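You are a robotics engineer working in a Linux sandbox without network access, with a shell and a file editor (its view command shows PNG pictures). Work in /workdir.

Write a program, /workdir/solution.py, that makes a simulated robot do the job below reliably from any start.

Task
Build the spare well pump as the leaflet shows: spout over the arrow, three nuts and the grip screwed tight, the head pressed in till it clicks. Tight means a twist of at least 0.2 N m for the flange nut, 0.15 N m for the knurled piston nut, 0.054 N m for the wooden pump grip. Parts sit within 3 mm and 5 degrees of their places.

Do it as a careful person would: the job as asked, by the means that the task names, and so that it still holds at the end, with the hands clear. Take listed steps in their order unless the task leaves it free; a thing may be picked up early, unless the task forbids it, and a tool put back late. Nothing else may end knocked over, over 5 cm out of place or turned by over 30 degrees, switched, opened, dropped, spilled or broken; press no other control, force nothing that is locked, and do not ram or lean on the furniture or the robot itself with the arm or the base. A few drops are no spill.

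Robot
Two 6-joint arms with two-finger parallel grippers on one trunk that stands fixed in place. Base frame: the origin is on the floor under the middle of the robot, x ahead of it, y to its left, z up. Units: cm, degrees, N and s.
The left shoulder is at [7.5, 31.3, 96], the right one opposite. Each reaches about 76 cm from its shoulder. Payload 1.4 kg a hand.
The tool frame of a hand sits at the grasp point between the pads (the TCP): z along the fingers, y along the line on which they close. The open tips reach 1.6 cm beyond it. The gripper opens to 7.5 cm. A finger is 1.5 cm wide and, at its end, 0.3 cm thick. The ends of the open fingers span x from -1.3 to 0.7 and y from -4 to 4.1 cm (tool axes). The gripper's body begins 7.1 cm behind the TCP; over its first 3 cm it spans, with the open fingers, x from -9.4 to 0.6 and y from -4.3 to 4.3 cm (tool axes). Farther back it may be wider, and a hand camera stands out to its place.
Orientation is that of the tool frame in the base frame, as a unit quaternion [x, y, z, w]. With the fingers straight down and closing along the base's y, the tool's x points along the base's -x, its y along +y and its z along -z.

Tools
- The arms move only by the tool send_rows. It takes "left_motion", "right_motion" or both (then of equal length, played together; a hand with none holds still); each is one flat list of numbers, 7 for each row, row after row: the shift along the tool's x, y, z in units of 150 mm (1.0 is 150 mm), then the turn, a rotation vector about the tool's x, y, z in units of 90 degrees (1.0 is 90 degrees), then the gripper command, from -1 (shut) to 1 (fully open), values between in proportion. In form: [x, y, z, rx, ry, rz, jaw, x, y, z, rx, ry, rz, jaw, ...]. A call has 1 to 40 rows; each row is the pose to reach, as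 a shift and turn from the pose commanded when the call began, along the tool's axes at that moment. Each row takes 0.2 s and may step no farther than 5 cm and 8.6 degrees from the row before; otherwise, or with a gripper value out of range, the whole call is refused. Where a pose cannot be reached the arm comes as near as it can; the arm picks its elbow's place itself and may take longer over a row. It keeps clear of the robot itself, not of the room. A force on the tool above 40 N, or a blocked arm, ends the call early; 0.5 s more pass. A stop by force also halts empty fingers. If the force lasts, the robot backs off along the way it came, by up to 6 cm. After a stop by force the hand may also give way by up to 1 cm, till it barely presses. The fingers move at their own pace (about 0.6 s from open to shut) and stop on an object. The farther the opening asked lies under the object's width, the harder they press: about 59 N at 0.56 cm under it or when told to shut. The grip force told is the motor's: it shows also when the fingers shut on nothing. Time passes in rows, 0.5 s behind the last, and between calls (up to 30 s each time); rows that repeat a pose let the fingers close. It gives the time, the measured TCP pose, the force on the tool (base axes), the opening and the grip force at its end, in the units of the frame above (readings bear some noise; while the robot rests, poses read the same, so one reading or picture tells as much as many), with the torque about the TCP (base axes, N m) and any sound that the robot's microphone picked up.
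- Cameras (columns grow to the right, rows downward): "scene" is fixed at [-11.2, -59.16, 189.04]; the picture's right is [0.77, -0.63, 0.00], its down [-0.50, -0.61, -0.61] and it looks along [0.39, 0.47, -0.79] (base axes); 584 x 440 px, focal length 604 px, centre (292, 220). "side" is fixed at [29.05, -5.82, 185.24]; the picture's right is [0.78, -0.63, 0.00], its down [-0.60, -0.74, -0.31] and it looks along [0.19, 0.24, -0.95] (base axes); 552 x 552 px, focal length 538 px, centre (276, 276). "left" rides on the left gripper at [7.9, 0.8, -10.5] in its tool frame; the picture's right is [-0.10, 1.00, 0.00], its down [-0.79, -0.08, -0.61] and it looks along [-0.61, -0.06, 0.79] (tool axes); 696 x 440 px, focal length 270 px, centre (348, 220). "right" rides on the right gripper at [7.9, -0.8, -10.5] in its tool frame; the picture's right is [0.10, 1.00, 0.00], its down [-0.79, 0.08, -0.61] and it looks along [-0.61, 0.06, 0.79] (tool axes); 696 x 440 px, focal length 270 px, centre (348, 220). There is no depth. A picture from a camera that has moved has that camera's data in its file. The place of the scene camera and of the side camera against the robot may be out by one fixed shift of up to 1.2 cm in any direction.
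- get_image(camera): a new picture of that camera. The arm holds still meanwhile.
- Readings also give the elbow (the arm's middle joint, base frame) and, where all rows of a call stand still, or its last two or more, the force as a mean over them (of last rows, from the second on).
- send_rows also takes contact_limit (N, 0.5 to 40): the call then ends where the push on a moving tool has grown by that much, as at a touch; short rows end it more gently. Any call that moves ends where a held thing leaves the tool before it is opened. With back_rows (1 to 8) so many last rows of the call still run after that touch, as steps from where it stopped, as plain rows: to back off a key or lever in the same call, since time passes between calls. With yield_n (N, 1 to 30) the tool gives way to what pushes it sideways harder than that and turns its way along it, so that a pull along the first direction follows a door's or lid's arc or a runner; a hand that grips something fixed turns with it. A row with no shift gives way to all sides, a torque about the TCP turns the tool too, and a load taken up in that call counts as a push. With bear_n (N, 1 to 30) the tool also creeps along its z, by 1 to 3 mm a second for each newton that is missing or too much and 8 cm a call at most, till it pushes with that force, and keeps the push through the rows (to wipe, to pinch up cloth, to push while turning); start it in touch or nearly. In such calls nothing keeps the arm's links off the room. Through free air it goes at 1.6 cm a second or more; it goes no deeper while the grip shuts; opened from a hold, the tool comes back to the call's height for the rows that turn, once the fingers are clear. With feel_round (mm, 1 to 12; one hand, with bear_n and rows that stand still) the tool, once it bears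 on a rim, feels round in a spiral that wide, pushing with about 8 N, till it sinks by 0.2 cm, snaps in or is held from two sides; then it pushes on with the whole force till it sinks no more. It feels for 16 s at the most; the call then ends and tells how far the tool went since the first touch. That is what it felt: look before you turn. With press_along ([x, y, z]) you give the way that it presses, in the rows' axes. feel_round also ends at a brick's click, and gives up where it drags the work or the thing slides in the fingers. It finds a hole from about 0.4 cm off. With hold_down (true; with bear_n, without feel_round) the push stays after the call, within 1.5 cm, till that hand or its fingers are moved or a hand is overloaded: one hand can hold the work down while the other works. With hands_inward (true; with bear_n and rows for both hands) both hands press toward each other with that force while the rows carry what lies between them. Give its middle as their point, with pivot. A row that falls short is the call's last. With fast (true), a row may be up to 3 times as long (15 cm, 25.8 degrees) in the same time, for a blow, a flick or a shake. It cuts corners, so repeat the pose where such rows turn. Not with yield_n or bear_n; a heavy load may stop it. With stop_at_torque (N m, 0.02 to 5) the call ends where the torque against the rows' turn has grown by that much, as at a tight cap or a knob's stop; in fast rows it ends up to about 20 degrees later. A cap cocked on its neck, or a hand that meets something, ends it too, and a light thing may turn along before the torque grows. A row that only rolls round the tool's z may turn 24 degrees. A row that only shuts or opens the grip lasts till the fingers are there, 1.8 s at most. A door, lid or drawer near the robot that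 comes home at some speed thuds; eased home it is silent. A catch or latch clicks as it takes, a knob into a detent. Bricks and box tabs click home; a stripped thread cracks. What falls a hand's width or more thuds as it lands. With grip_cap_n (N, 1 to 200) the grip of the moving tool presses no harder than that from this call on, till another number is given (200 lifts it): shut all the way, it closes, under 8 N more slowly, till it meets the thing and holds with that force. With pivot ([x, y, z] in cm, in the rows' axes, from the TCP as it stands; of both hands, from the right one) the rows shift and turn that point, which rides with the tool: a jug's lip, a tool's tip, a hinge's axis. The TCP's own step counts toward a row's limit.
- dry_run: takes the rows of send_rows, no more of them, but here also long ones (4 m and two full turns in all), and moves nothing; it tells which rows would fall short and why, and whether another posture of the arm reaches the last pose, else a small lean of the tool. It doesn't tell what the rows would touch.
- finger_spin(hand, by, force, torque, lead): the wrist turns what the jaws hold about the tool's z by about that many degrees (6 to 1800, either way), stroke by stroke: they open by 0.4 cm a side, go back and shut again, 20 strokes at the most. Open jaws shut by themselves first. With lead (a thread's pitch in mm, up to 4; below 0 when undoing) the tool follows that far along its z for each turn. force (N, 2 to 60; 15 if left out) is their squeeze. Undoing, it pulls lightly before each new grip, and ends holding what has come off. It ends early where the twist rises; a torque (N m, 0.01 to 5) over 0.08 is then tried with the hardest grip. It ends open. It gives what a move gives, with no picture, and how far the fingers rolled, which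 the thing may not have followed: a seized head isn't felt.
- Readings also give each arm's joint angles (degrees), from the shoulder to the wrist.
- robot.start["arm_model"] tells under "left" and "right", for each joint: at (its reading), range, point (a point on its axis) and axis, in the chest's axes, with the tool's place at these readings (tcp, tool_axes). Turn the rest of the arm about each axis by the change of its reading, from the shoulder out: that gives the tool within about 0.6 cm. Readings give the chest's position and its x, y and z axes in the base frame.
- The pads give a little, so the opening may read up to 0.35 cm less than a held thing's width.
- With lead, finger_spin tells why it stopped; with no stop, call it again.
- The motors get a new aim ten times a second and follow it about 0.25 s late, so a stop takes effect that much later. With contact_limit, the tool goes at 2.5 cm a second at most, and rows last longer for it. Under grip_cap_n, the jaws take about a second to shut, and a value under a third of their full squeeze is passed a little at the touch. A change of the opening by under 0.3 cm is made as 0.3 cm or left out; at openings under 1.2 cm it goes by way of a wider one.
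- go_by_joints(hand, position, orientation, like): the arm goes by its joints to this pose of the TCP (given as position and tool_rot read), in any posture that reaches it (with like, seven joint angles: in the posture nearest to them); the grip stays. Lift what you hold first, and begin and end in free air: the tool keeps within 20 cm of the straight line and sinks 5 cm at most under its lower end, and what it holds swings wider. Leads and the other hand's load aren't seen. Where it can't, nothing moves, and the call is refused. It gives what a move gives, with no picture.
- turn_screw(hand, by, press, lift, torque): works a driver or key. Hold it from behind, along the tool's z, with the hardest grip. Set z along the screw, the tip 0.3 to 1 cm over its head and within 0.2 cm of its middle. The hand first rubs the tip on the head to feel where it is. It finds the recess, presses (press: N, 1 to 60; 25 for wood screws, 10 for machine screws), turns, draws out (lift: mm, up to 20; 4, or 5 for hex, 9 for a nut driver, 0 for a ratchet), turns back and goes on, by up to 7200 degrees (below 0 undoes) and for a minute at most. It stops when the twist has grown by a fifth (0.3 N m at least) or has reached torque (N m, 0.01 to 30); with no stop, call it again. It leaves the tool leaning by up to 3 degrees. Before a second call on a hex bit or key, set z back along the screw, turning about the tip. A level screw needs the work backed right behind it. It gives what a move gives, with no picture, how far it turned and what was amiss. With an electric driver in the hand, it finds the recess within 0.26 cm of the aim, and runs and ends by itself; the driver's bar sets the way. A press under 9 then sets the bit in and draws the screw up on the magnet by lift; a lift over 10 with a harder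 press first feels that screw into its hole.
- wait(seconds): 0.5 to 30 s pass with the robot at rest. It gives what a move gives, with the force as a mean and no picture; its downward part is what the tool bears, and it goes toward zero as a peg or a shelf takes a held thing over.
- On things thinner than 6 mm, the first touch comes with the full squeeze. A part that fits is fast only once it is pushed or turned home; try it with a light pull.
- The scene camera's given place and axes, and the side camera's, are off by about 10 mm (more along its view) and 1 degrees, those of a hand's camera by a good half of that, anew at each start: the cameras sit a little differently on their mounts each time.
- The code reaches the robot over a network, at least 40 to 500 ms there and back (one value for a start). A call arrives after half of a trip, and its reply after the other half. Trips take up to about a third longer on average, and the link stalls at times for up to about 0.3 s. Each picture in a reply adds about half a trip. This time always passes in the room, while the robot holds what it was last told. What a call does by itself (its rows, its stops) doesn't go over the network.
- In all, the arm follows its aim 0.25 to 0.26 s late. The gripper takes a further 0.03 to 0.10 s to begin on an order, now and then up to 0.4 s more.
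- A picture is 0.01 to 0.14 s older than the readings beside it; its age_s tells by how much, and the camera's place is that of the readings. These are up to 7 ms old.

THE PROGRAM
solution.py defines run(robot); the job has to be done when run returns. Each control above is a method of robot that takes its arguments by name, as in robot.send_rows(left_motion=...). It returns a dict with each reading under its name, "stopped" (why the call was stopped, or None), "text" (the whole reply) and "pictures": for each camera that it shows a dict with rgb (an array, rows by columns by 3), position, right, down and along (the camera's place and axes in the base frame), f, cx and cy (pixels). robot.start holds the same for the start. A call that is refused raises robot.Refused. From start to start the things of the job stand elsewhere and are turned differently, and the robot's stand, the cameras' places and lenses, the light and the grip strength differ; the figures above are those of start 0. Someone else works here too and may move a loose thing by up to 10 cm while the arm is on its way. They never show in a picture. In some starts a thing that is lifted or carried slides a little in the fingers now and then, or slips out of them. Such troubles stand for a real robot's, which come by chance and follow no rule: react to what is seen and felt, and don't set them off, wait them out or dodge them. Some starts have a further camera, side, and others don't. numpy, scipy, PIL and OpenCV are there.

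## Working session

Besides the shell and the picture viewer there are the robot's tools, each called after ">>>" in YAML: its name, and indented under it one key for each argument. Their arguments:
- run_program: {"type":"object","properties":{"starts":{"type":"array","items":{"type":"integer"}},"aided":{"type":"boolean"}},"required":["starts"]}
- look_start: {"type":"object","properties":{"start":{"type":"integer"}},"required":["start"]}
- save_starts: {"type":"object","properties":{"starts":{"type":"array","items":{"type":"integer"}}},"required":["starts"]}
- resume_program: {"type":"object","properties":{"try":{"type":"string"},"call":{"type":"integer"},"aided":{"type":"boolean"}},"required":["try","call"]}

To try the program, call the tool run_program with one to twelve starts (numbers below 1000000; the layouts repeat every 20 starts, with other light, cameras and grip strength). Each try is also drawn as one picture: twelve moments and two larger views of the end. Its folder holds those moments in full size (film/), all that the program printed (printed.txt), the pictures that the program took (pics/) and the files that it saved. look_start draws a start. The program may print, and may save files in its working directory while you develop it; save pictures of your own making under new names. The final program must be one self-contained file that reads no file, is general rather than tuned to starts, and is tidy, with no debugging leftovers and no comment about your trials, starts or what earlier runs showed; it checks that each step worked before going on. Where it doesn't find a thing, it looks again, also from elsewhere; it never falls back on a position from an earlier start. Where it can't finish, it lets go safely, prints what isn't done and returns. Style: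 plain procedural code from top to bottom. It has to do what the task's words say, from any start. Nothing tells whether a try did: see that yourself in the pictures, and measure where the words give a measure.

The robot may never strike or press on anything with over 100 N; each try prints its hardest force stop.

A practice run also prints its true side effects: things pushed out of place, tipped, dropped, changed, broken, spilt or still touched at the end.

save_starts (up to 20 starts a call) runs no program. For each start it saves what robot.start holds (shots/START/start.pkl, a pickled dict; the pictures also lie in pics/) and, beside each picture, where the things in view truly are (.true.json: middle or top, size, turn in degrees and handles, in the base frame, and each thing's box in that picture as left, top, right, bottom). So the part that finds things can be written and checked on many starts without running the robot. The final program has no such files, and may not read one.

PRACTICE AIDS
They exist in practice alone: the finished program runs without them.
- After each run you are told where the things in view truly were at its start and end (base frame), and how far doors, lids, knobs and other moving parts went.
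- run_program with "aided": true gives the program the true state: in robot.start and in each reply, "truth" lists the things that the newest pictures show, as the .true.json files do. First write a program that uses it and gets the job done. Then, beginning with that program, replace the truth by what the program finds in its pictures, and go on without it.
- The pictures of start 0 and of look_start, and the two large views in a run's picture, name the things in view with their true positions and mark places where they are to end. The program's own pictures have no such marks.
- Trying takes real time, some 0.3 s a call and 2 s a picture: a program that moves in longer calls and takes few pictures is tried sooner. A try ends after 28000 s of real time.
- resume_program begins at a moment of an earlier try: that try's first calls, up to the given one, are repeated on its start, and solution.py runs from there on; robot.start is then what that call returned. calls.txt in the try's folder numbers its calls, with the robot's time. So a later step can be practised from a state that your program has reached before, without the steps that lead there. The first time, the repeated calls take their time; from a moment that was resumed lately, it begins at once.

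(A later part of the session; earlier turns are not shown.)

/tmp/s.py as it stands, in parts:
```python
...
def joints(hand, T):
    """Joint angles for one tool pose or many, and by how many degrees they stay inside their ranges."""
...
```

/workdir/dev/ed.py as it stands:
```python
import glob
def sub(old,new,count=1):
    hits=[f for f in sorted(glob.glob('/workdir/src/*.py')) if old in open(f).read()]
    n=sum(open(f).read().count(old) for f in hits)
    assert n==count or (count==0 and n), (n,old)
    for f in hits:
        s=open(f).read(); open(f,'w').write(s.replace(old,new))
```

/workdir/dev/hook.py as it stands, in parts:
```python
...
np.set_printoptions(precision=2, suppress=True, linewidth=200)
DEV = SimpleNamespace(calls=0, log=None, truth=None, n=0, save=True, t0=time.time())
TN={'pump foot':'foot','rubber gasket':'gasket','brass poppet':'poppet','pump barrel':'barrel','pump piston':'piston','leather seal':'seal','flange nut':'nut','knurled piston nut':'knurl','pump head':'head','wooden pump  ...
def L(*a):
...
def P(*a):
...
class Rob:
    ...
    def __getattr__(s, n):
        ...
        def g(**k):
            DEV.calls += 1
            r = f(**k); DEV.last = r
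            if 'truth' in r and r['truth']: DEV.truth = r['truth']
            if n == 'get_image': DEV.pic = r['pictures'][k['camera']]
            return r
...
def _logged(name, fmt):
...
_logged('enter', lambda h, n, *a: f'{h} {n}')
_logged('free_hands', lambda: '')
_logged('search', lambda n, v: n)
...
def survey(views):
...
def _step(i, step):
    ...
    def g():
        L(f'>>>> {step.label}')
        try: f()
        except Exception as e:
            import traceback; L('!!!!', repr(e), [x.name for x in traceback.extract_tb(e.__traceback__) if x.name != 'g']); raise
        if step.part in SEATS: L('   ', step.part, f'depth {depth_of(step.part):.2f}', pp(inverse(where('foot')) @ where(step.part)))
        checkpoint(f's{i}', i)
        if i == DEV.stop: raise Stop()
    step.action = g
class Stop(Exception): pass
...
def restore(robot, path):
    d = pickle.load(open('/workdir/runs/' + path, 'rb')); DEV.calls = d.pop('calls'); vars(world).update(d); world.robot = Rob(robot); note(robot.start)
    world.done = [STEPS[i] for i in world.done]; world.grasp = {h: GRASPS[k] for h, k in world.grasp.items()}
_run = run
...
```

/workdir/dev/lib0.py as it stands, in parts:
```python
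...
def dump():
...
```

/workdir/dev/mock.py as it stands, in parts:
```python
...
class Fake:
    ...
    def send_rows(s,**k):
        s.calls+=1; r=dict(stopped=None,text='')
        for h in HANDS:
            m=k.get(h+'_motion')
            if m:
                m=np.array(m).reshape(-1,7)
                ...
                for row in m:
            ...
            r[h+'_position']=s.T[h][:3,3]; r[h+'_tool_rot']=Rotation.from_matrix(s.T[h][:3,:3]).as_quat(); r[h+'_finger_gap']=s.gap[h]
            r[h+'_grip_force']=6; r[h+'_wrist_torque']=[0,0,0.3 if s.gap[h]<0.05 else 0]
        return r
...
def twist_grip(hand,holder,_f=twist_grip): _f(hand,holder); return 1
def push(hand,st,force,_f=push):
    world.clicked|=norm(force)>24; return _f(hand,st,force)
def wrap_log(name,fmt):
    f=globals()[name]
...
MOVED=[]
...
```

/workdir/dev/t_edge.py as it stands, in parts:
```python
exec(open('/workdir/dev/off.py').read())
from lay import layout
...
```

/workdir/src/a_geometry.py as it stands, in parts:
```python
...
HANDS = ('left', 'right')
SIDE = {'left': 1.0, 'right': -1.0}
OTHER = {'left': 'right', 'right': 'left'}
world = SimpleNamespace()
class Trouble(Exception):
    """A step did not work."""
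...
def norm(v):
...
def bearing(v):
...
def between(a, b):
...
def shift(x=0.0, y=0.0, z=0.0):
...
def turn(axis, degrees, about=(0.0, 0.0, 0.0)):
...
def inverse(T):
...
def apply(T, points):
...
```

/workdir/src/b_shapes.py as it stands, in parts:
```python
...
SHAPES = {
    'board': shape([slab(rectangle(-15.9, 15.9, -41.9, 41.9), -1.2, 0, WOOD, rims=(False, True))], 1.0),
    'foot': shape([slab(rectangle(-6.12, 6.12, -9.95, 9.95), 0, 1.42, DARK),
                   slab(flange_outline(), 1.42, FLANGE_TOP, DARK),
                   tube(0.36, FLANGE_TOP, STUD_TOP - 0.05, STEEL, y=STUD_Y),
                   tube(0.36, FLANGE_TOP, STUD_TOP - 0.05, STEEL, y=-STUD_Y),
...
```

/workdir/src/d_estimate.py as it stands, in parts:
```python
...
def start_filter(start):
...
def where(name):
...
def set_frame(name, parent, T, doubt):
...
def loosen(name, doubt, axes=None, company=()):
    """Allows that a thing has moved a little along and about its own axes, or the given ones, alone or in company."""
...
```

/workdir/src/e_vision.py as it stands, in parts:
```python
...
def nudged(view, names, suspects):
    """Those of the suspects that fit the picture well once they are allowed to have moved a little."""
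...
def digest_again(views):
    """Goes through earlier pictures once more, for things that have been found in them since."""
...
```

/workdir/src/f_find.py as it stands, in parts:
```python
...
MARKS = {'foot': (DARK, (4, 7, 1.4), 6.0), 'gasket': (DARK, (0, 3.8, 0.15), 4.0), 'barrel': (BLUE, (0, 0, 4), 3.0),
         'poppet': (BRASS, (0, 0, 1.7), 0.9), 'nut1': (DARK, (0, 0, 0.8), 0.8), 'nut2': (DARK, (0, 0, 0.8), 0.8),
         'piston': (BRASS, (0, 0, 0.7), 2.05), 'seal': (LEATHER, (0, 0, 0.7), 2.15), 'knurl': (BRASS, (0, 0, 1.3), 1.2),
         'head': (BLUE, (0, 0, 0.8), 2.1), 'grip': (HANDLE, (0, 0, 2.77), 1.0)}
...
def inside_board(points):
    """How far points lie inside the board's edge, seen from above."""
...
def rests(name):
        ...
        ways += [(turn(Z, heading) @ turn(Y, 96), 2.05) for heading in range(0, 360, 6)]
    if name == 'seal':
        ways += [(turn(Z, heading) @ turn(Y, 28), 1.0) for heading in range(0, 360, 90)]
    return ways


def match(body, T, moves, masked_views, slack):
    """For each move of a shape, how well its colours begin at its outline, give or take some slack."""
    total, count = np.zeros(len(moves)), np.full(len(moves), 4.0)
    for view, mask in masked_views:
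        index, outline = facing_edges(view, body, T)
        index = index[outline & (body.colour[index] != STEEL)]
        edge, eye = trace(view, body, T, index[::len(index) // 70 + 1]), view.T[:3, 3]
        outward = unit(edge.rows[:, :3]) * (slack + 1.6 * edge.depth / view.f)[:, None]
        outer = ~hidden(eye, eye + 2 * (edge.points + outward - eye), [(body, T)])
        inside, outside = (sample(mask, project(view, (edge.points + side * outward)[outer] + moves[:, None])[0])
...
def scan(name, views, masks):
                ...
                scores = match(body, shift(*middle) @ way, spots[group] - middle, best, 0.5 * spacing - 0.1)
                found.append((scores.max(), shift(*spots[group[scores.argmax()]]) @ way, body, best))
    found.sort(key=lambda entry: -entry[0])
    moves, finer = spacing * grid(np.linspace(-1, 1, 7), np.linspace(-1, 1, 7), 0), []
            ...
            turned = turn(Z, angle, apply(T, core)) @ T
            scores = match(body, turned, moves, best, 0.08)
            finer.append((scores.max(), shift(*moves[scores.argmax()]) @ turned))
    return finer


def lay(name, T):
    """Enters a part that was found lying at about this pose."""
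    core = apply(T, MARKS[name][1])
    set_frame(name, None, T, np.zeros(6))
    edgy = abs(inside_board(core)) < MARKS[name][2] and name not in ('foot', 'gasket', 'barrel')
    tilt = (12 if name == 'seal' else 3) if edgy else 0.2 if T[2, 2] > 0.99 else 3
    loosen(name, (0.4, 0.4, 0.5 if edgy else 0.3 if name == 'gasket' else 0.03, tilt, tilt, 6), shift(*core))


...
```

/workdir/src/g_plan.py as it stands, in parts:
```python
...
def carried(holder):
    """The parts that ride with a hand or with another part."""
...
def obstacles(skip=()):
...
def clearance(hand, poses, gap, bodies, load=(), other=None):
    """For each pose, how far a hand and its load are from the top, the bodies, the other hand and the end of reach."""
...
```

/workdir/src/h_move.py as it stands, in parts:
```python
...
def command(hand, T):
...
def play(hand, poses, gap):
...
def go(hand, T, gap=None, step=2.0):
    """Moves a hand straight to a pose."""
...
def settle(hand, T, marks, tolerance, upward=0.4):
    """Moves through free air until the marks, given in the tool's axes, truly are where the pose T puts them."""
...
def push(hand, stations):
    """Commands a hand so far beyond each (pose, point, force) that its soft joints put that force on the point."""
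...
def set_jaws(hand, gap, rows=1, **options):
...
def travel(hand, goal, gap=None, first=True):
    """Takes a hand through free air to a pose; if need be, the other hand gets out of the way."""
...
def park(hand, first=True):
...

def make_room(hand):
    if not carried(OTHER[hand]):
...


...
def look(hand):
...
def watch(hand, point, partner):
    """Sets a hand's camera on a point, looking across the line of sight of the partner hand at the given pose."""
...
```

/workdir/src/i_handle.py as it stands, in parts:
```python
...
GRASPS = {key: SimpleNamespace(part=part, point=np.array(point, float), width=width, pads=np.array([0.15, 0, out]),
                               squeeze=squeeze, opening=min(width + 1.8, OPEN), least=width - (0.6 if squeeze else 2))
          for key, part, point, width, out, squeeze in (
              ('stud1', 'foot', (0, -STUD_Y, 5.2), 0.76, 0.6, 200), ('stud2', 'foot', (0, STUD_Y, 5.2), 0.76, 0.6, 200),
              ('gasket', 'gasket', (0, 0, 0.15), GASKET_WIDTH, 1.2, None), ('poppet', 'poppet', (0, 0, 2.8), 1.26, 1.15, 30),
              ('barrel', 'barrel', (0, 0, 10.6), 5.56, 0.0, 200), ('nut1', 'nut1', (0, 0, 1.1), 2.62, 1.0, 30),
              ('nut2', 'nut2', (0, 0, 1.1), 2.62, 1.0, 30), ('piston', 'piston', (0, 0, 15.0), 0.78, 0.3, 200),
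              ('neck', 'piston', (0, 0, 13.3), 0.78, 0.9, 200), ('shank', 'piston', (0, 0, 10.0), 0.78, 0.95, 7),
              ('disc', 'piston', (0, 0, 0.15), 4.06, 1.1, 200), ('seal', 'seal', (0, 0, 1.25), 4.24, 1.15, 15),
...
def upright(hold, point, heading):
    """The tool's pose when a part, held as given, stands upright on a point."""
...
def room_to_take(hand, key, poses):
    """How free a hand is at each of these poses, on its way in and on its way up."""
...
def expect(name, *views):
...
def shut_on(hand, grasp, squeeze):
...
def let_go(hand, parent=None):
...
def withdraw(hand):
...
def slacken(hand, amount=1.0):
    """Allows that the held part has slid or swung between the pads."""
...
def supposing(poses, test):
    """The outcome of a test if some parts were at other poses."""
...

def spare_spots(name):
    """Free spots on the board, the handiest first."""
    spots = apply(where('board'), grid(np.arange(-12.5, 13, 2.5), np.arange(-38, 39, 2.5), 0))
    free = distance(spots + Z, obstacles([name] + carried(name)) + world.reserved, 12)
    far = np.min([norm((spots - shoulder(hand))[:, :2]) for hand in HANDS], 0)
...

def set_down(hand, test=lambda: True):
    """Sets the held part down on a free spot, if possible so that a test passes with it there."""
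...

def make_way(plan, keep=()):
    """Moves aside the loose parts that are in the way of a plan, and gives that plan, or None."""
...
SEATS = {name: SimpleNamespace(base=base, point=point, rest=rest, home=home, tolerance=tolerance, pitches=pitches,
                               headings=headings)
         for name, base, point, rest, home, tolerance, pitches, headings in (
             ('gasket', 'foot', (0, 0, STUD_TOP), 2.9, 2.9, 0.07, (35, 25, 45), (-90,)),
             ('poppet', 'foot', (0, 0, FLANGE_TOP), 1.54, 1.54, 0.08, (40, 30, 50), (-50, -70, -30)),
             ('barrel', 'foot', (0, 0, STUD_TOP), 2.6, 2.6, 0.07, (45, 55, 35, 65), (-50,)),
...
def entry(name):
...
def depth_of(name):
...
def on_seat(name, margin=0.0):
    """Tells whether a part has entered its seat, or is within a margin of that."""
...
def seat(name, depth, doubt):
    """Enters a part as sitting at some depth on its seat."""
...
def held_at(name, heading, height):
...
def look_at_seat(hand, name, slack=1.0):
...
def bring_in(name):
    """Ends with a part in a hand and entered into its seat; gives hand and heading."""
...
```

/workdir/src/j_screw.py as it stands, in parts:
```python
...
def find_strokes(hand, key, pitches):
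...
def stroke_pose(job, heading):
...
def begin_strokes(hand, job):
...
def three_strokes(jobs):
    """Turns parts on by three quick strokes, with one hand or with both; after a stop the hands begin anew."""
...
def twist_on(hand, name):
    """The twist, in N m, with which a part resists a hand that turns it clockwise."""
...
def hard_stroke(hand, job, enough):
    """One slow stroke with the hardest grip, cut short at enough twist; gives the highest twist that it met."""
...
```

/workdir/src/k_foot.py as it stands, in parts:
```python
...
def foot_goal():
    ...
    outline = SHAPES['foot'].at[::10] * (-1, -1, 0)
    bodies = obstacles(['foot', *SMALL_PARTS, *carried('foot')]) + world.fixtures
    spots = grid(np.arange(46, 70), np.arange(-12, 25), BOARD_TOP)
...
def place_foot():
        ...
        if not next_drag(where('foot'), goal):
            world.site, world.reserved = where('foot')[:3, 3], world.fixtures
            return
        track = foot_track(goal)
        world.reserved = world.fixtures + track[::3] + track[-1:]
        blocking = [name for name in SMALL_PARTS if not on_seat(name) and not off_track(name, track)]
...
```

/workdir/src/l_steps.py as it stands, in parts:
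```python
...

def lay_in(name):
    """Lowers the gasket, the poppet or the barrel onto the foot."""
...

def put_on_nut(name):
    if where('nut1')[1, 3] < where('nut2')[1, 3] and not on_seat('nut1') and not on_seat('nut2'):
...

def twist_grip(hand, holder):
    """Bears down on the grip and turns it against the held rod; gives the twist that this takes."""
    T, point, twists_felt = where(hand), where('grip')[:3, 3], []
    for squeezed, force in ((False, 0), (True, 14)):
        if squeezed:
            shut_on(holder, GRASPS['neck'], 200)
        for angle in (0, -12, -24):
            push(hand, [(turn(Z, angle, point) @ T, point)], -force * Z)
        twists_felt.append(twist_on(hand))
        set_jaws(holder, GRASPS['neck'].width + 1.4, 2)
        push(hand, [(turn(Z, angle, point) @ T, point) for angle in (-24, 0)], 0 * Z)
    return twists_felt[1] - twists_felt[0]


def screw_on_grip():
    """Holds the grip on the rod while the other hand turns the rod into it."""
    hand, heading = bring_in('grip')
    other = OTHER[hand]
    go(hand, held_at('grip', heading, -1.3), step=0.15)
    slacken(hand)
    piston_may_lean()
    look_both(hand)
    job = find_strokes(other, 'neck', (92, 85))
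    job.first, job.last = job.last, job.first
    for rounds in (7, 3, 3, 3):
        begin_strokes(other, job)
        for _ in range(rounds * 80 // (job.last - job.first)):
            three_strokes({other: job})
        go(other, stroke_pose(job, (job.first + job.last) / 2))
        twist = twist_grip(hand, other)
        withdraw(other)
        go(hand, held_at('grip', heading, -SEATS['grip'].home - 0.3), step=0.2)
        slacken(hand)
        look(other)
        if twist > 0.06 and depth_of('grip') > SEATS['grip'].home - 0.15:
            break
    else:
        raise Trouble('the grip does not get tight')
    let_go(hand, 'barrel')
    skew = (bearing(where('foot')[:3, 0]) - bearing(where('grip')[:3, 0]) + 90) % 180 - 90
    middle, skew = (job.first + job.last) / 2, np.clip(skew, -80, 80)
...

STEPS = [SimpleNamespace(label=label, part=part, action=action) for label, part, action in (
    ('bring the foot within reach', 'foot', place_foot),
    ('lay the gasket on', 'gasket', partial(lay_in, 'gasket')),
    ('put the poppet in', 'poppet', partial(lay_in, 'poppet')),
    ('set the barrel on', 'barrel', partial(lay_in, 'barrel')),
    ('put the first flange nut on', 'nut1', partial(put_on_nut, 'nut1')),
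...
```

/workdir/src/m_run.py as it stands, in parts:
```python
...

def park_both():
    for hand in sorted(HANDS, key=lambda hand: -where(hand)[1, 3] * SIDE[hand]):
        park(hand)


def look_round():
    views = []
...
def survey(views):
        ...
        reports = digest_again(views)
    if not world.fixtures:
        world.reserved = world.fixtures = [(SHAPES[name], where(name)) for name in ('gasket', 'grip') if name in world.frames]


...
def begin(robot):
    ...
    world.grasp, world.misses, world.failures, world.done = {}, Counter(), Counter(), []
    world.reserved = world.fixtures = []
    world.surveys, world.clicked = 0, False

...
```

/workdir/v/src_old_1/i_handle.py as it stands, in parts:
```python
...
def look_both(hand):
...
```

```bash
cd /workdir/dev; cat > /tmp/e3.py <<'EOF'
import sys,re; sys.path.insert(0,'/workdir/dev')
from ed import sub
sub("('neck', 'piston', (0, 0, 13.3), 0.78, 0.9, 200)","('neck', 'piston', (0, 0, 13.05), 0.78, 1.2, 200)")
s=open('/workdir/src/l_steps.py').read()
a=s.index('def twist_grip'); b=s.index('STEPS = [')
s=s[:a]+'''def twist_grip(hand, holder):
    """Bears down on the grip and turns it against the held rod; gives the twist that this takes."""
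    T, point, felt = where(hand), where('grip')[:3, 3], []
    for force in (0, 14):
        if force:
            shut_on(holder, GRASPS['neck'], 200)
        for angle in (0, -12, -24):
            push(hand, [(turn(Z, angle, point) @ T, point, -force * Z)])
        felt.append(twist_on(hand, 'grip'))
        set_jaws(holder, GRASPS['neck'].width + 1.4, 2)
        push(hand, [(turn(Z, angle, point) @ T, point, 0 * Z) for angle in (-24, 0)])
    return felt[1] - felt[0]


def square_grip(hand):
    """Turns the tight grip, and the piston with it, in line with the studs, as far as the arm goes."""
    skew = (bearing(where('foot')[:3, 0]) - bearing(where('grip')[:3, 0]) + 90) % 180 - 90
    poses = [turn(Z, skew * share, entry('grip')) @ where(hand) for share in np.linspace(0, 1, 16)]
    free = np.minimum.accumulate(clearance(hand, poses, world.gap[hand], obstacles(['grip', 'piston'])))
    play(hand, [command(hand, T) for T, room in zip(poses, free) if room > 0], world.jaw[hand])


def screw_on_grip():
    """Holds the grip on the rod while the other hand turns the rod into it."""
    hand, heading = bring_in('grip')
    other = OTHER[hand]
    go(hand, held_at('grip', heading, -0.3 - max(depth_of('grip'), SEATS['grip'].rest)), step=0.15)
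    look_at_seat(hand, 'grip')
    job = find_strokes(other, 'neck', (92, 85))
    job.first, job.last = job.last, job.first
    for degrees in (1900, 750, 750, 750):
        begin_strokes(other, job)
        for _ in range(degrees // (3 * (job.last - job.first))):
            three_strokes({other: job})
        go(other, stroke_pose(job, (job.first + job.last) / 2))
        twist = twist_grip(hand, other)
        withdraw(other)
        go(hand, held_at('grip', heading, -SEATS['grip'].home - 0.3), step=0.2)
        look_at_seat(hand, 'grip')
        if twist > 0.1 and depth_of('grip') > SEATS['grip'].home - 0.15:
            break
    else:
        raise Trouble('the grip does not get tight')
    park(other)
    square_grip(hand)
    let_go(hand, 'barrel')
    expect('grip', look(hand))


'''+s[b:]
a=s.index('def lay_in'); b=s.index('def put_on_nut')
s=s[:a]+'''def sits_right(name):
    return on_seat(name) and depth_of(name) > SEATS[name].home - 0.25 and between(where(name)[:3, 2], Z) < 5


def lay_in(name):
    """Lowers the gasket, the poppet or the barrel onto the foot."""
    if sits_right(name):
        park_both()
        watch('left', entry(name), where('right'))
        expect(name, look('left'))
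    else:
        hand, heading = bring_in(name)
        go(hand, held_at(name, heading, 0.5 * (name == 'gasket') - SEATS[name].home), step=0.4)
        let_go(hand, 'foot')
        if name == 'gasket':
            seat(name, SEATS[name].home, (0.1, 0.1, 0.1, 0.5, 0.5, 1))
        else:
            loosen(name, (0.1, 0.1, 0.3, 1, 1, 1))
        expect(name, *look_both(hand))
    if not sits_right(name):
        raise Trouble(f'the {name} does not sit right')
    world.covered |= {'gasket': {'gasket'}, 'barrel': {'poppet'}}.get(name, set())


'''+s[b:]
open('/workdir/src/l_steps.py','w').write(s)
sub('''def park_both():
    for hand in sorted(HANDS, key=lambda hand: -where(hand)[1, 3] * SIDE[hand]):
        park(hand)


''','')
sub('''def make_room(hand):''','''def park_both():
    for hand in sorted(HANDS, key=lambda hand: -where(hand)[1, 3] * SIDE[hand]):
        park(hand)


def make_room(hand):''')
s=open('/workdir/src/i_handle.py').read()
a=s.index('def set_down'); b=s.index('def make_way')
s=s[:a]+'''def spare_poses(hand, name, hold):
    """Up to sixty poses at which a hand can leave a part; the gasket and the grip go back where they were."""
    if name in world.racks:
        sets = [[world.racks[name] @ turn(Z, angle) for angle in (90, -90)]]
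    else:
        ways = [np.eye(4)] + [shift(z=1.2) @ turn(Y, angle) for angle in (90, -90) if name == 'knurl']
        sets = ([shift(*spot) @ turn(Z, angle) @ way for angle in range(0, 360, 15)]
                for spot in spare_spots(name) for way in ways)
    choices = []
    for poses in map(np.array, sets):
        free = room_to_take(hand, name, poses @ hold)
        if free.max() > 0.4:
            choices.append(poses[(np.minimum(free, 0.8) + joints(hand, poses @ hold)[1] / 100).argmax()])
        if len(choices) == 60:
            break
    return choices


def set_down(hand, test=lambda: True):
    """Sets the held part down on a free spot, if need be on its rim, and if possible so that a test passes."""
    name = world.grasp[hand].part

    def hold():
        return (shift(z=MARKS[name][2] * np.sin(np.radians(lean))) @ turn(Y, lean)
                @ upright(inverse(world.frames[name].T), (0, 0, 0), 0))

    for lean in (0, 12, 24):
        choices = spare_poses(hand, name, hold())
        if choices:
            break
    else:
        raise Trouble(f'there is no place to set the {name} down')
    T = next((T for T in choices if supposing({name: T}, test)), choices[0])
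    make_room(hand)
    travel(hand, shift(z=2) @ T @ hold())
    slacken(hand)
    look(hand)
    settle(hand, shift(z=0.5) @ T @ hold(), [world.grasp[hand].pads], 0.2, 1.0)
    go(hand, shift(z=-0.15) @ T @ hold(), step=0.3)
    yaw = bearing((inverse(T) @ where(name))[:3, 0])
    let_go(hand)
    lay(name, T @ turn(Z, yaw))
    expect(name, look(hand))


'''+s[b:]
open('/workdir/src/i_handle.py','w').write(s)
sub('''    if not world.fixtures:
        world.reserved = world.fixtures = [(SHAPES[name], where(name)) for name in ('gasket', 'grip') if name in world.frames]
''','''    for name in ('gasket', 'grip'):
        if name in world.frames:
            world.racks.setdefault(name, where(name))
''')
sub('''    world.reserved = world.fixtures = []
''','''    world.racks, world.track = {}, []
''')
sub('''def spare_spots(name):''','''def racks():
    """The places where the gasket and the grip were kept."""
    return [(SHAPES[name], T) for name, T in world.racks.items()]


def spare_spots(name):''')
sub("obstacles([name] + carried(name)) + world.reserved, 12)","obstacles([name] + carried(name)) + racks() + world.track, 12)")
sub("*carried('foot')]) + world.fixtures","*carried('foot')]) + racks()")
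sub("world.site, world.reserved = where('foot')[:3, 3], world.fixtures","world.site, world.track = where('foot')[:3, 3], []")
sub("world.reserved = world.fixtures + track[::3] + track[-1:]","world.track = track[::3] + track[-1:]")
# ---- seal rests
sub('''    if name == 'seal':
        ways += [(turn(Z, heading) @ turn(Y, 28), 1.0) for heading in range(0, 360, 90)]
    return ways
''','''    if name == 'seal':
        ways += [(turn(Z, bearing(where('board')[:3, 0]) + heading) @ turn(Y, 28), 1.0) for heading in range(0, 360, 90)]
    return ways


def stable(name, way, spots):
    """Tells at which spots a part can rest in this way: the seal leans outward over the board's edge, and only there."""
    inside = inside_board(spots)
    if name != 'seal':
        return np.ones(len(spots), bool)
    if way[2, 2] > 0.99:
        return (inside > 0) | (inside < -1.9)
    return (inside < 0) & (inside > -2.4) & (inside_board(spots + way[:3, 2]) < inside - 0.3)
''')
sub('''                found.append((scores.max(), shift(*spots[group[scores.argmax()]]) @ way, body, best))
''','''                scores -= ~stable(name, way, spots[group])
                found.append((scores.max(), shift(*spots[group[scores.argmax()]]) @ way, body, best))
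''')
sub('''            scores = match(body, turned, moves, best, 0.08)
''','''            scores = match(body, turned, moves, best, 0.08) - ~stable(name, T, apply(T, core) + moves)
''')
sub('''    core = apply(T, MARKS[name][1])
    set_frame(name, None, T, np.zeros(6))
    edgy = abs(inside_board(core)) < MARKS[name][2] and name not in ('foot', 'gasket', 'barrel')
    tilt = (12 if name == 'seal' else 3) if edgy else 0.2 if T[2, 2] > 0.99 else 3
    loosen(name, (0.4, 0.4, 0.5 if edgy else 0.3 if name == 'gasket' else 0.03, tilt, tilt, 6), shift(*core))
''','''    tilt = 0.2 if T[2, 2] > 0.99 else 5 if name == 'seal' else 3
    set_frame(name, None, T, np.zeros(6))
    loosen(name, (0.4, 0.4, 0.3 if name == 'gasket' else 0.03 + 0.03 * tilt, tilt, tilt, 6), shift(*apply(T, MARKS[name][1])))
''')
EOF
python /tmp/e3.py; grep -n "fixtures\|reserved" ../src/*.py *.py; cat off.py; cat t_find.py
```

```text
mock.py:82:    world.reserved=world.fixtures=[(SHAPES[n],where(n)) for n in ('gasket','grip')]; world.surveys=1
import pickle,glob,sys,os,time
def load(*parts):
    return '\n'.join(open(f).read() for p in parts for f in sorted(glob.glob(f'/workdir/src/{p}*.py')))
exec(compile(load('[a-z]'),'sol','exec'))
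np.set_printoptions(precision=2, suppress=True, linewidth=180)
TN={'pump foot':'foot','rubber gasket':'gasket','brass poppet':'poppet','pump barrel':'barrel','pump piston':'piston','leather seal':'seal','flange nut':'nut','knurled piston nut':'knurl','pump head':'head','wooden pump grip':'grip','pump board':'board'}
MID={'foot':(-0.7,0,3.2),'gasket':(0,0,.15),'poppet':(0,0,1.62),'barrel':(2.65,0,6.22),'piston':(0,0,8.25),'seal':(0,0,.7),'nut':(0,0,.8),'knurl':(0,0,1.3),'head':(0,0,1.38),'grip':(0,0,1.94),'board':(0,0,0)}
def truth_poses(L):
    out={}
    for t in L:
        n=TN[t['name']]; T=shift(*t['centre'])@turn(Z,t['yaw']-90)@shift(*-np.array(MID[n]))
        if n=='nut':
            n='nut1' if 'nut1' not in out or norm(out['nut1'][0][:3,3]-T[:3,3])<0.5 else 'nut2'
        out[n]=(T,t.get('tilt',0))
    if 'head' in out and 'gasket' in out and 'board' not in out:
        G=out['gasket'][0]; B=G@shift(-10,29,-0.8); out['board']=(B,0)
    if 'board' in out and out['board'][0][0,0]<0: out['board']=(out['board'][0]@turn(Z,180),0)
    return out
def draw(view,names=None,k=2,gamma=1):
    im=cv2.resize((view.rgb[:,:,::-1]**gamma*255).astype(np.uint8),None,fx=k,fy=k,interpolation=cv2.INTER_CUBIC)
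    bodies=scene_bodies({})
    for (body,T),(idx,o) in zip(bodies,visible_edges(view,bodies,bodies)):
        if body is CARRIAGE or not len(idx): continue
        for u in trace(view,body,T,idx).pixels: cv2.circle(im,tuple(((u+0.5)*k-0.5).round().astype(int)),0 if k<3 else 1,(0,255,0),-1)
    return im[::-1,::-1].copy()
def rep(r): return ' '.join(f'{n}:{v.size:.0f}/{v.met:.2f}/{v.tint:.2f}' for n,v in r.items())
def shot(f):
    hand,state,pic=pickle.load(open(f,'rb')); pic['rgb']=cv2.imdecode(pic['rgb'],1); return hand,pickle.loads(state),pic
def ck(path):
    d=pickle.load(open('/workdir/runs/'+path,'rb')); d.pop('calls'); vars(world).update(d)
def hp(T):
    return f'({T[0,3]:.2f} {T[1,3]:.2f} {T[2,3]:.2f} h{heading_of(T):.1f} p{between(T[:3,2],-Z):.1f} r{np.degrees(np.arcsin(T[2,1])):.1f})'
def pp(T): return f'({T[0,3]:.2f} {T[1,3]:.2f} {T[2,3]:.2f} tilt{between(T[:3,2],Z):.1f}@{bearing(T[:3,2]):.0f} yaw{bearing(T[:3,0]):.1f})'
from off import *
from lay import layout
out={}
for d in sorted(glob.glob('../runs/009_*')+glob.glob('../runs/007_*')):
    s=int(d.split('start')[1])
    if len(sys.argv)>1 and str(s) not in sys.argv: continue
    L=pickle.load(open(d+'/log.pkl','rb'))
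    st=L[-1][1] if L[-1][0]=='start' else pickle.load(open(f'../shots/{s}/start.pkl','rb'))
    L=[l for l in L if l[0]!='start']; t0=time.time()
    start_filter(st); TP=truth_poses(layout(s%20)); V=[]
    for tag,r,last in L:
        h=list(r['pictures'])[0]
        for k in HANDS: note_pose(k,read_pose(last,k)); world.gap[k]=last[k+'_finger_gap']
        v=new_view(h,r['pictures'][h]); paint(v); v.raw=r['pictures'][h]['rgb']
        V.append(v)
    t1=time.time(); R=survey(V); t2=t3=time.time()
    B=TP['board'][0]@inverse(where('board')); txt=''
    for n in PARTS:
        if n not in world.frames: txt+=f' {n}:MISSING'; continue
        T=B@where(n); mid=MID[n.rstrip('12')]
        e=min(norm(apply(T,mid)-apply(TP[m][0],mid)) for m in TP if m.rstrip('12')==n.rstrip('12'))
        txt+=f' {n[:3]} {e:.2f}'+(f'/t{between(T[:3,2],Z):.0f}v{TP[n][1]}' if TP[n][1]>3 or between(T[:3,2],Z)>2 else '')+(f'/y{wrap(bearing(T[:3,0])-bearing(TP[n][0][:3,0])):.0f}' if n in('foot','barrel') else '')
    print(s,f'{t1-t0:.0f}+{t2-t1:.0f}+{t3-t2:.0f}s',txt); print('     poor:',[(i,n,round(float(x.met),2),round(float(x.tint),2)) for i,r in enumerate(R) for n,x in r.items() if poor(x)])
    print('     lens',*[step_of(inverse(LENS[h])@world.frames[h+' lens'].T) for h in HANDS],'fingers',np.array([r[v.hand].met for v,r in zip(V,R)]))
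    out[s]=([dict(hand=v.hand,raw=v.raw,T=v.T,read=v.read[v.hand],gap=v.gap[v.hand],lens=world.frames[v.hand+' lens'].T.copy(),met=np.mean([x.met for x in r.values()])) for v,r in zip(V,R)],{n:where(n) for n in world.frames if n in SHAPES})
    if len(sys.argv)>1:
        for i,v in enumerate(V): cv2.imwrite(f'../v/b{i}.png',draw(v))
if len(sys.argv)==1: pickle.dump(out,open('boot.pkl','wb'))
```

```bash
cd /workdir/dev; python - <<'EOF'
s=open('mock.py').read()
s=s.replace("world.reserved=world.fixtures=[(SHAPES[n],where(n)) for n in ('gasket','grip')]; world.surveys=1","world.racks={n:where(n) for n in ('gasket','grip')}; world.surveys=1")
s=s.replace("""def push(hand,st,force,_f=push):
    world.clicked|=norm(force)>24; return _f(hand,st,force)""","""def push(hand,st,_f=push):
    world.clicked|=norm(st[0][2])>24; return _f(hand,st)""")
s=s.replace("r[h+'_grip_force']=6; r[h+'_wrist_torque']=[0,0,0.3 if s.gap[h]<0.05 else 0]","r[h+'_grip_force']=6; r[h+'_force']=[0,0,0]; r[h+'_wrist_torque']=[0,0,0.35 if s.gap[h]<0.05 else 0]")
s=s.replace("def wrap_log(name,fmt):","""_sq=square_grip
def square_grip(h):
    _sq(h); MOVED.append('sq%.0f'%((bearing(where('foot')[:3,0])-bearing(where('grip')[:3,0])+90)%180-90))
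def wrap_log(name,fmt):""")
open('mock.py','w').write(s)
s=open('t_find.py').read()
s=s.replace("start_filter(st);","begin(SimpleNamespace(start=st));")
s=s.replace("R=survey(V);","survey(V); R=digest_again(V);")
s=s.replace("if len(sys.argv)==1: pickle.dump(out,open('boot.pkl','wb'))","")
open('t_find.py','w').write(s)
s=open('hook.py').read()
s=s.replace("world.done = [STEPS[i] for i in world.done];","""world.racks = getattr(world, 'racks', None) or {n: T for n, (b, T) in zip(('gasket', 'grip'), world.fixtures)}; world.track = getattr(world, 'track', [])
    world.done = [STEPS[i] for i in world.done];""")
s=s.replace("""            DEV.calls += 1
""","""            DEV.calls += 1
            if time.time() - DEV.t0 > DEV.cap: P('dev: real-time cap'); raise Stop()
""")
s=s.replace("save=True, t0=time.time())","save=True, t0=time.time(), cap=2900, fails=99)")
s=s.replace("""if x.name != 'g']); raise
""","""if x.name != 'g'])
            if isinstance(e, Trouble) and world.failures[step.label] + 1 >= DEV.fails: P('dev: stop after', repr(e)); raise Stop()
            raise
""")
s=s.replace("_logged('free_hands'","_logged('sinks', lambda h, n, hd, d: f'{h} {n} {d}')\n_hs = hard_stroke\ndef hard_stroke(h, j, e):\n    v = _hs(h, j, e); L(f'>> felt {h} {j.key} {v:.2f}'); return v\n_tg = twist_grip\ndef twist_grip(h, o):\n    v = _tg(h, o); L(f'>> felt {h} grip {v:.2f}'); return v\n_nd = nudged\ndef nudged(v, n, s):\n    r = _nd(v, n, s)\n    if r: L('>> nudged', r)\n    return r\n_logged('free_hands'")
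open('hook.py','w').write(s)
EOF
export OMP_NUM_THREADS=1; (timeout 570 python t_find.py 0 1 2 3 4 5 6 7 8 9 > /tmp/f0.txt 2>&1 & timeout 570 python t_find.py 10 11 12 13 14 15 16 17 18 19 > /tmp/f1.txt 2>&1; wait); cat /tmp/f0.txt /tmp/f1.txt | grep -v "lens"
```

```text
1 2+13+0s  foo 0.18/y-0 gas 0.05 bar 0.06/y0 pop 0.11 nut 0.06 nut 0.08 pis 0.09 sea 0.06 knu 0.07 hea 0.04 gri 0.66
     poor: []
7 1+11+0s  foo 0.19/y-0 gas 0.07 bar 0.06/y0 pop 0.09 nut 0.08 nut 0.08 pis 0.11 sea 0.28/t34v24 knu 0.08 hea 0.07 gri 0.09
     poor: []
12 2+12+0s  foo 1.22/y180 gas 0.08 barrel:MISSING pop 0.11 nut 0.11 nut 0.10 pis 0.15 sea 0.14/t39v36 knu 0.11 hea 0.07 gri 1.09
     poor: [(15, 'grip', 0.46, 0.42)]
```

```bash
cd /workdir/dev; ls -d ../runs/009_* ../runs/007_* ; cat /tmp/f0.txt /tmp/f1.txt | tail -20; ls ../runs | tail -60 | tr '\n' ' '
```

```text
../runs/007_start1
../runs/007_start12
../runs/007_start7
../runs/009_start20
../runs/009_start22
../runs/009_start23
../runs/009_start26
../runs/009_start27
../runs/009_start29
../runs/009_start30
../runs/009_start33
../runs/009_start34
../runs/009_start35
../runs/009_start37
../runs/009_start39
1 2+13+0s  foo 0.18/y-0 gas 0.05 bar 0.06/y0 pop 0.11 nut 0.06 nut 0.08 pis 0.09 sea 0.06 knu 0.07 hea 0.04 gri 0.66
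     poor: []
     lens [ 0.27 -0.27 -0.11 -0.37 -0.29  0.24] [-0.35 -0.64  0.59  0.35 -0.39 -0.06] fingers [1.   1.   0.97 0.99 0.89 0.92 0.92 1.   0.98 1.   1.   0.98 0.93 0.98 1.   0.97 0.96 0.97]
7 1+11+0s  foo 0.19/y-0 gas 0.07 bar 0.06/y0 pop 0.09 nut 0.08 nut 0.08 pis 0.11 sea 0.28/t34v24 knu 0.08 hea 0.07 gri 0.09
     poor: []
     lens [-0.22  0.04 -0.19 -0.16 -0.57 -0.11] [ 0.17 -0.21  0.27 -0.15  0.3  -0.43] fingers [1.   1.   1.   1.   0.86 0.94 1.   1.   1.   1.   0.97 0.97 1.   0.85 0.86]
12 2+12+0s  foo 1.22/y180 gas 0.08 barrel:MISSING pop 0.11 nut 0.11 nut 0.10 pis 0.15 sea 0.14/t39v36 knu 0.11 hea 0.07 gri 1.09
     poor: [(15, 'grip', 0.46, 0.42)]
     lens [ 0.31 -0.39 -0.11 -0.4  -0.04 -0.07] [ 0.63 -0.35  0.95  0.07 -0.04 -0.12] fingers [1.   1.   1.   0.99 0.81 0.97 0.95 0.96 1.   1.   1.   1.   0.91 0.95 1.   0.94 0.98 0.91]
009_start33 009_start34 009_start35 009_start37 009_start39 010_start1 011_start1 012_start1 013_start1 014_start1 015_start1 015_start3 016_start1 017_start1 018_start1 019_start1 020_start1 021_start1 022_start1 023_start1 024_start1 025_start1 026_start1 027_start1 028_start1 029_start1 030_start1 031_start1 032_start1 033_start1 034_start1 035_start1 036_start1 037_start1 038_start1 039_start1 040_start1 041_start1 042_start1 043_start1 044_start1 045_start1 046_start1 047_start0 047_start13 047_start2 047_start6 048_start1 048_start13 048_start15 048_start9 049_start1 049_start13 049_start15 049_start9 050_start1 051_start1 051_start13 051_start15 051_start9 
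```

```bash
cd /workdir/dev; export OMP_NUM_THREADS=1; (timeout 570 python t_find.py 20 22 23 26 27 29 > /tmp/f0.txt 2>&1 & timeout 570 python t_find.py 30 33 34 35 37 39 12 > /tmp/f1.txt 2>&1; wait); cat /tmp/f0.txt /tmp/f1.txt | grep -v "lens"
```

```text
20 1+8+0s  foo 0.13/y0 gas 0.13 bar 0.05/y0 pop 0.17 nut 0.11 nut 0.09 pis 0.07 sea 0.11 knu 0.07 hea 0.10 gri 0.04
     poor: []
22 1+9+0s  foo 0.23/y0 gas 0.08 bar 0.06/y0 pop 0.13 nut 0.10 nut 0.12 pis 0.13 sea 0.06 knu 0.15/t89v90 hea 0.08 gri 0.11
     poor: []
23 1+9+0s  foo 0.24/y0 gas 0.12 bar 0.05/y0 pop 0.11 nut 0.11 nut 0.11 pis 0.12 sea 0.01/t28v28 knu 0.12 hea 0.10 gri 0.12
     poor: []
26 1+9+0s  foo 0.07/y-0 gas 0.07 bar 0.08/y-0 pop 0.13 nut 0.15 nut 0.15 pis 0.21 sea 0.20 knu 0.18 hea 0.19 gri 0.23
     poor: []
27 1+9+0s  foo 0.23/y-0 gas 0.10 bar 0.04/y0 pop 0.12 nut 0.10 nut 0.12 pis 0.13 sea 0.09/t24v24 knu 0.09 hea 0.07 gri 0.14
     poor: []
29 1+9+0s  foo 0.23/y-0 gas 0.33 bar 0.27/y-0 pop 0.19 nut 0.03 nut 0.19 pis 1.05/t92v97 sea 0.35 knu 0.13 hea 0.16 gri 0.25
     poor: []
12 2+13+0s  foo 1.22/y180 gas 0.08 barrel:MISSING pop 0.11 nut 0.11 nut 0.10 pis 0.15 sea 0.14/t39v36 knu 0.11 hea 0.07 gri 1.09
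     poor: [(15, 'grip', 0.46, 0.42)]
30 1+8+0s  foo 0.23/y0 gas 0.27 bar 0.13/y0 pop 0.22 nut 0.12 nut 0.22 pis 0.29 sea 0.03/t33v33 knu 0.10 hea 0.08 gri 0.17
     poor: []
33 1+8+0s  foo 0.24/y-1 gas 0.34 bar 0.32/y0 pop 0.25 nut 0.12 nut 0.09 pis 0.16 sea 0.45 knu 0.26 hea 0.25 gri 0.22
     poor: []
34 1+8+0s  foo 0.22/y0 gas 0.11 bar 0.09/y0 pop 0.10 nut 0.10 nut 0.09 pis 0.10 sea 0.10/t27v23 knu 0.10 hea 0.06 gri 0.08
     poor: []
35 1+9+0s  foo 0.27/y-0 gas 0.16 bar 0.54/y-1 pop 0.19 nut 0.17 nut 0.16 pis 0.18 sea 0.18/t29v28 knu 0.16/t90v90 hea 0.14 gri 0.11
     poor: [(1, 'seal', 0.29, 0.83)]
37 1+9+0s  foo 0.20/y0 gas 0.11 bar 0.06/y0 pop 0.15 nut 0.12 nut 0.13 pis 0.12 sea 0.11 knu 0.12 hea 0.11 gri 0.08
     poor: []
39 1+8+0s  foo 0.25/y-0 gas 0.33 bar 0.26/y0 pop 0.21 nut 0.15 nut 0.14 pis 0.35/t96v96 sea 0.07 knu 0.14 hea 0.15 gri 0.16
     poor: []
```

```bash
cd /workdir/dev; export OMP_NUM_THREADS=1; python t_find.py 12 | head -3; python - <<'EOF'
import cv2,numpy as np,glob
fs=[f'../v/b{i}.png' for i in range(18)]
ims=[cv2.resize(cv2.imread(f),None,fx=0.3,fy=0.3,interpolation=cv2.INTER_AREA) for f in fs]
rows=[np.hstack(ims[i:i+4]+[np.zeros_like(ims[0])]*(4-len(ims[i:i+4]))) for i in range(0,18,4)]
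cv2.imwrite('../v/a.png',np.vstack(rows))
EOF
```

```text
12 2+11+0s  foo 1.22/y180 gas 0.08 barrel:MISSING pop 0.11 nut 0.11 nut 0.10 pis 0.15 sea 0.14/t39v36 knu 0.11 hea 0.07 gri 1.09
     poor: [(15, 'grip', 0.46, 0.42)]
     lens [ 0.31 -0.39 -0.11 -0.4  -0.04 -0.07] [ 0.63 -0.35  0.95  0.07 -0.04 -0.12] fingers [1.   1.   1.   0.99 0.81 0.97 0.95 0.96 1.   1.   1.   1.   0.91 0.95 1.   0.94 0.98 0.91]
```

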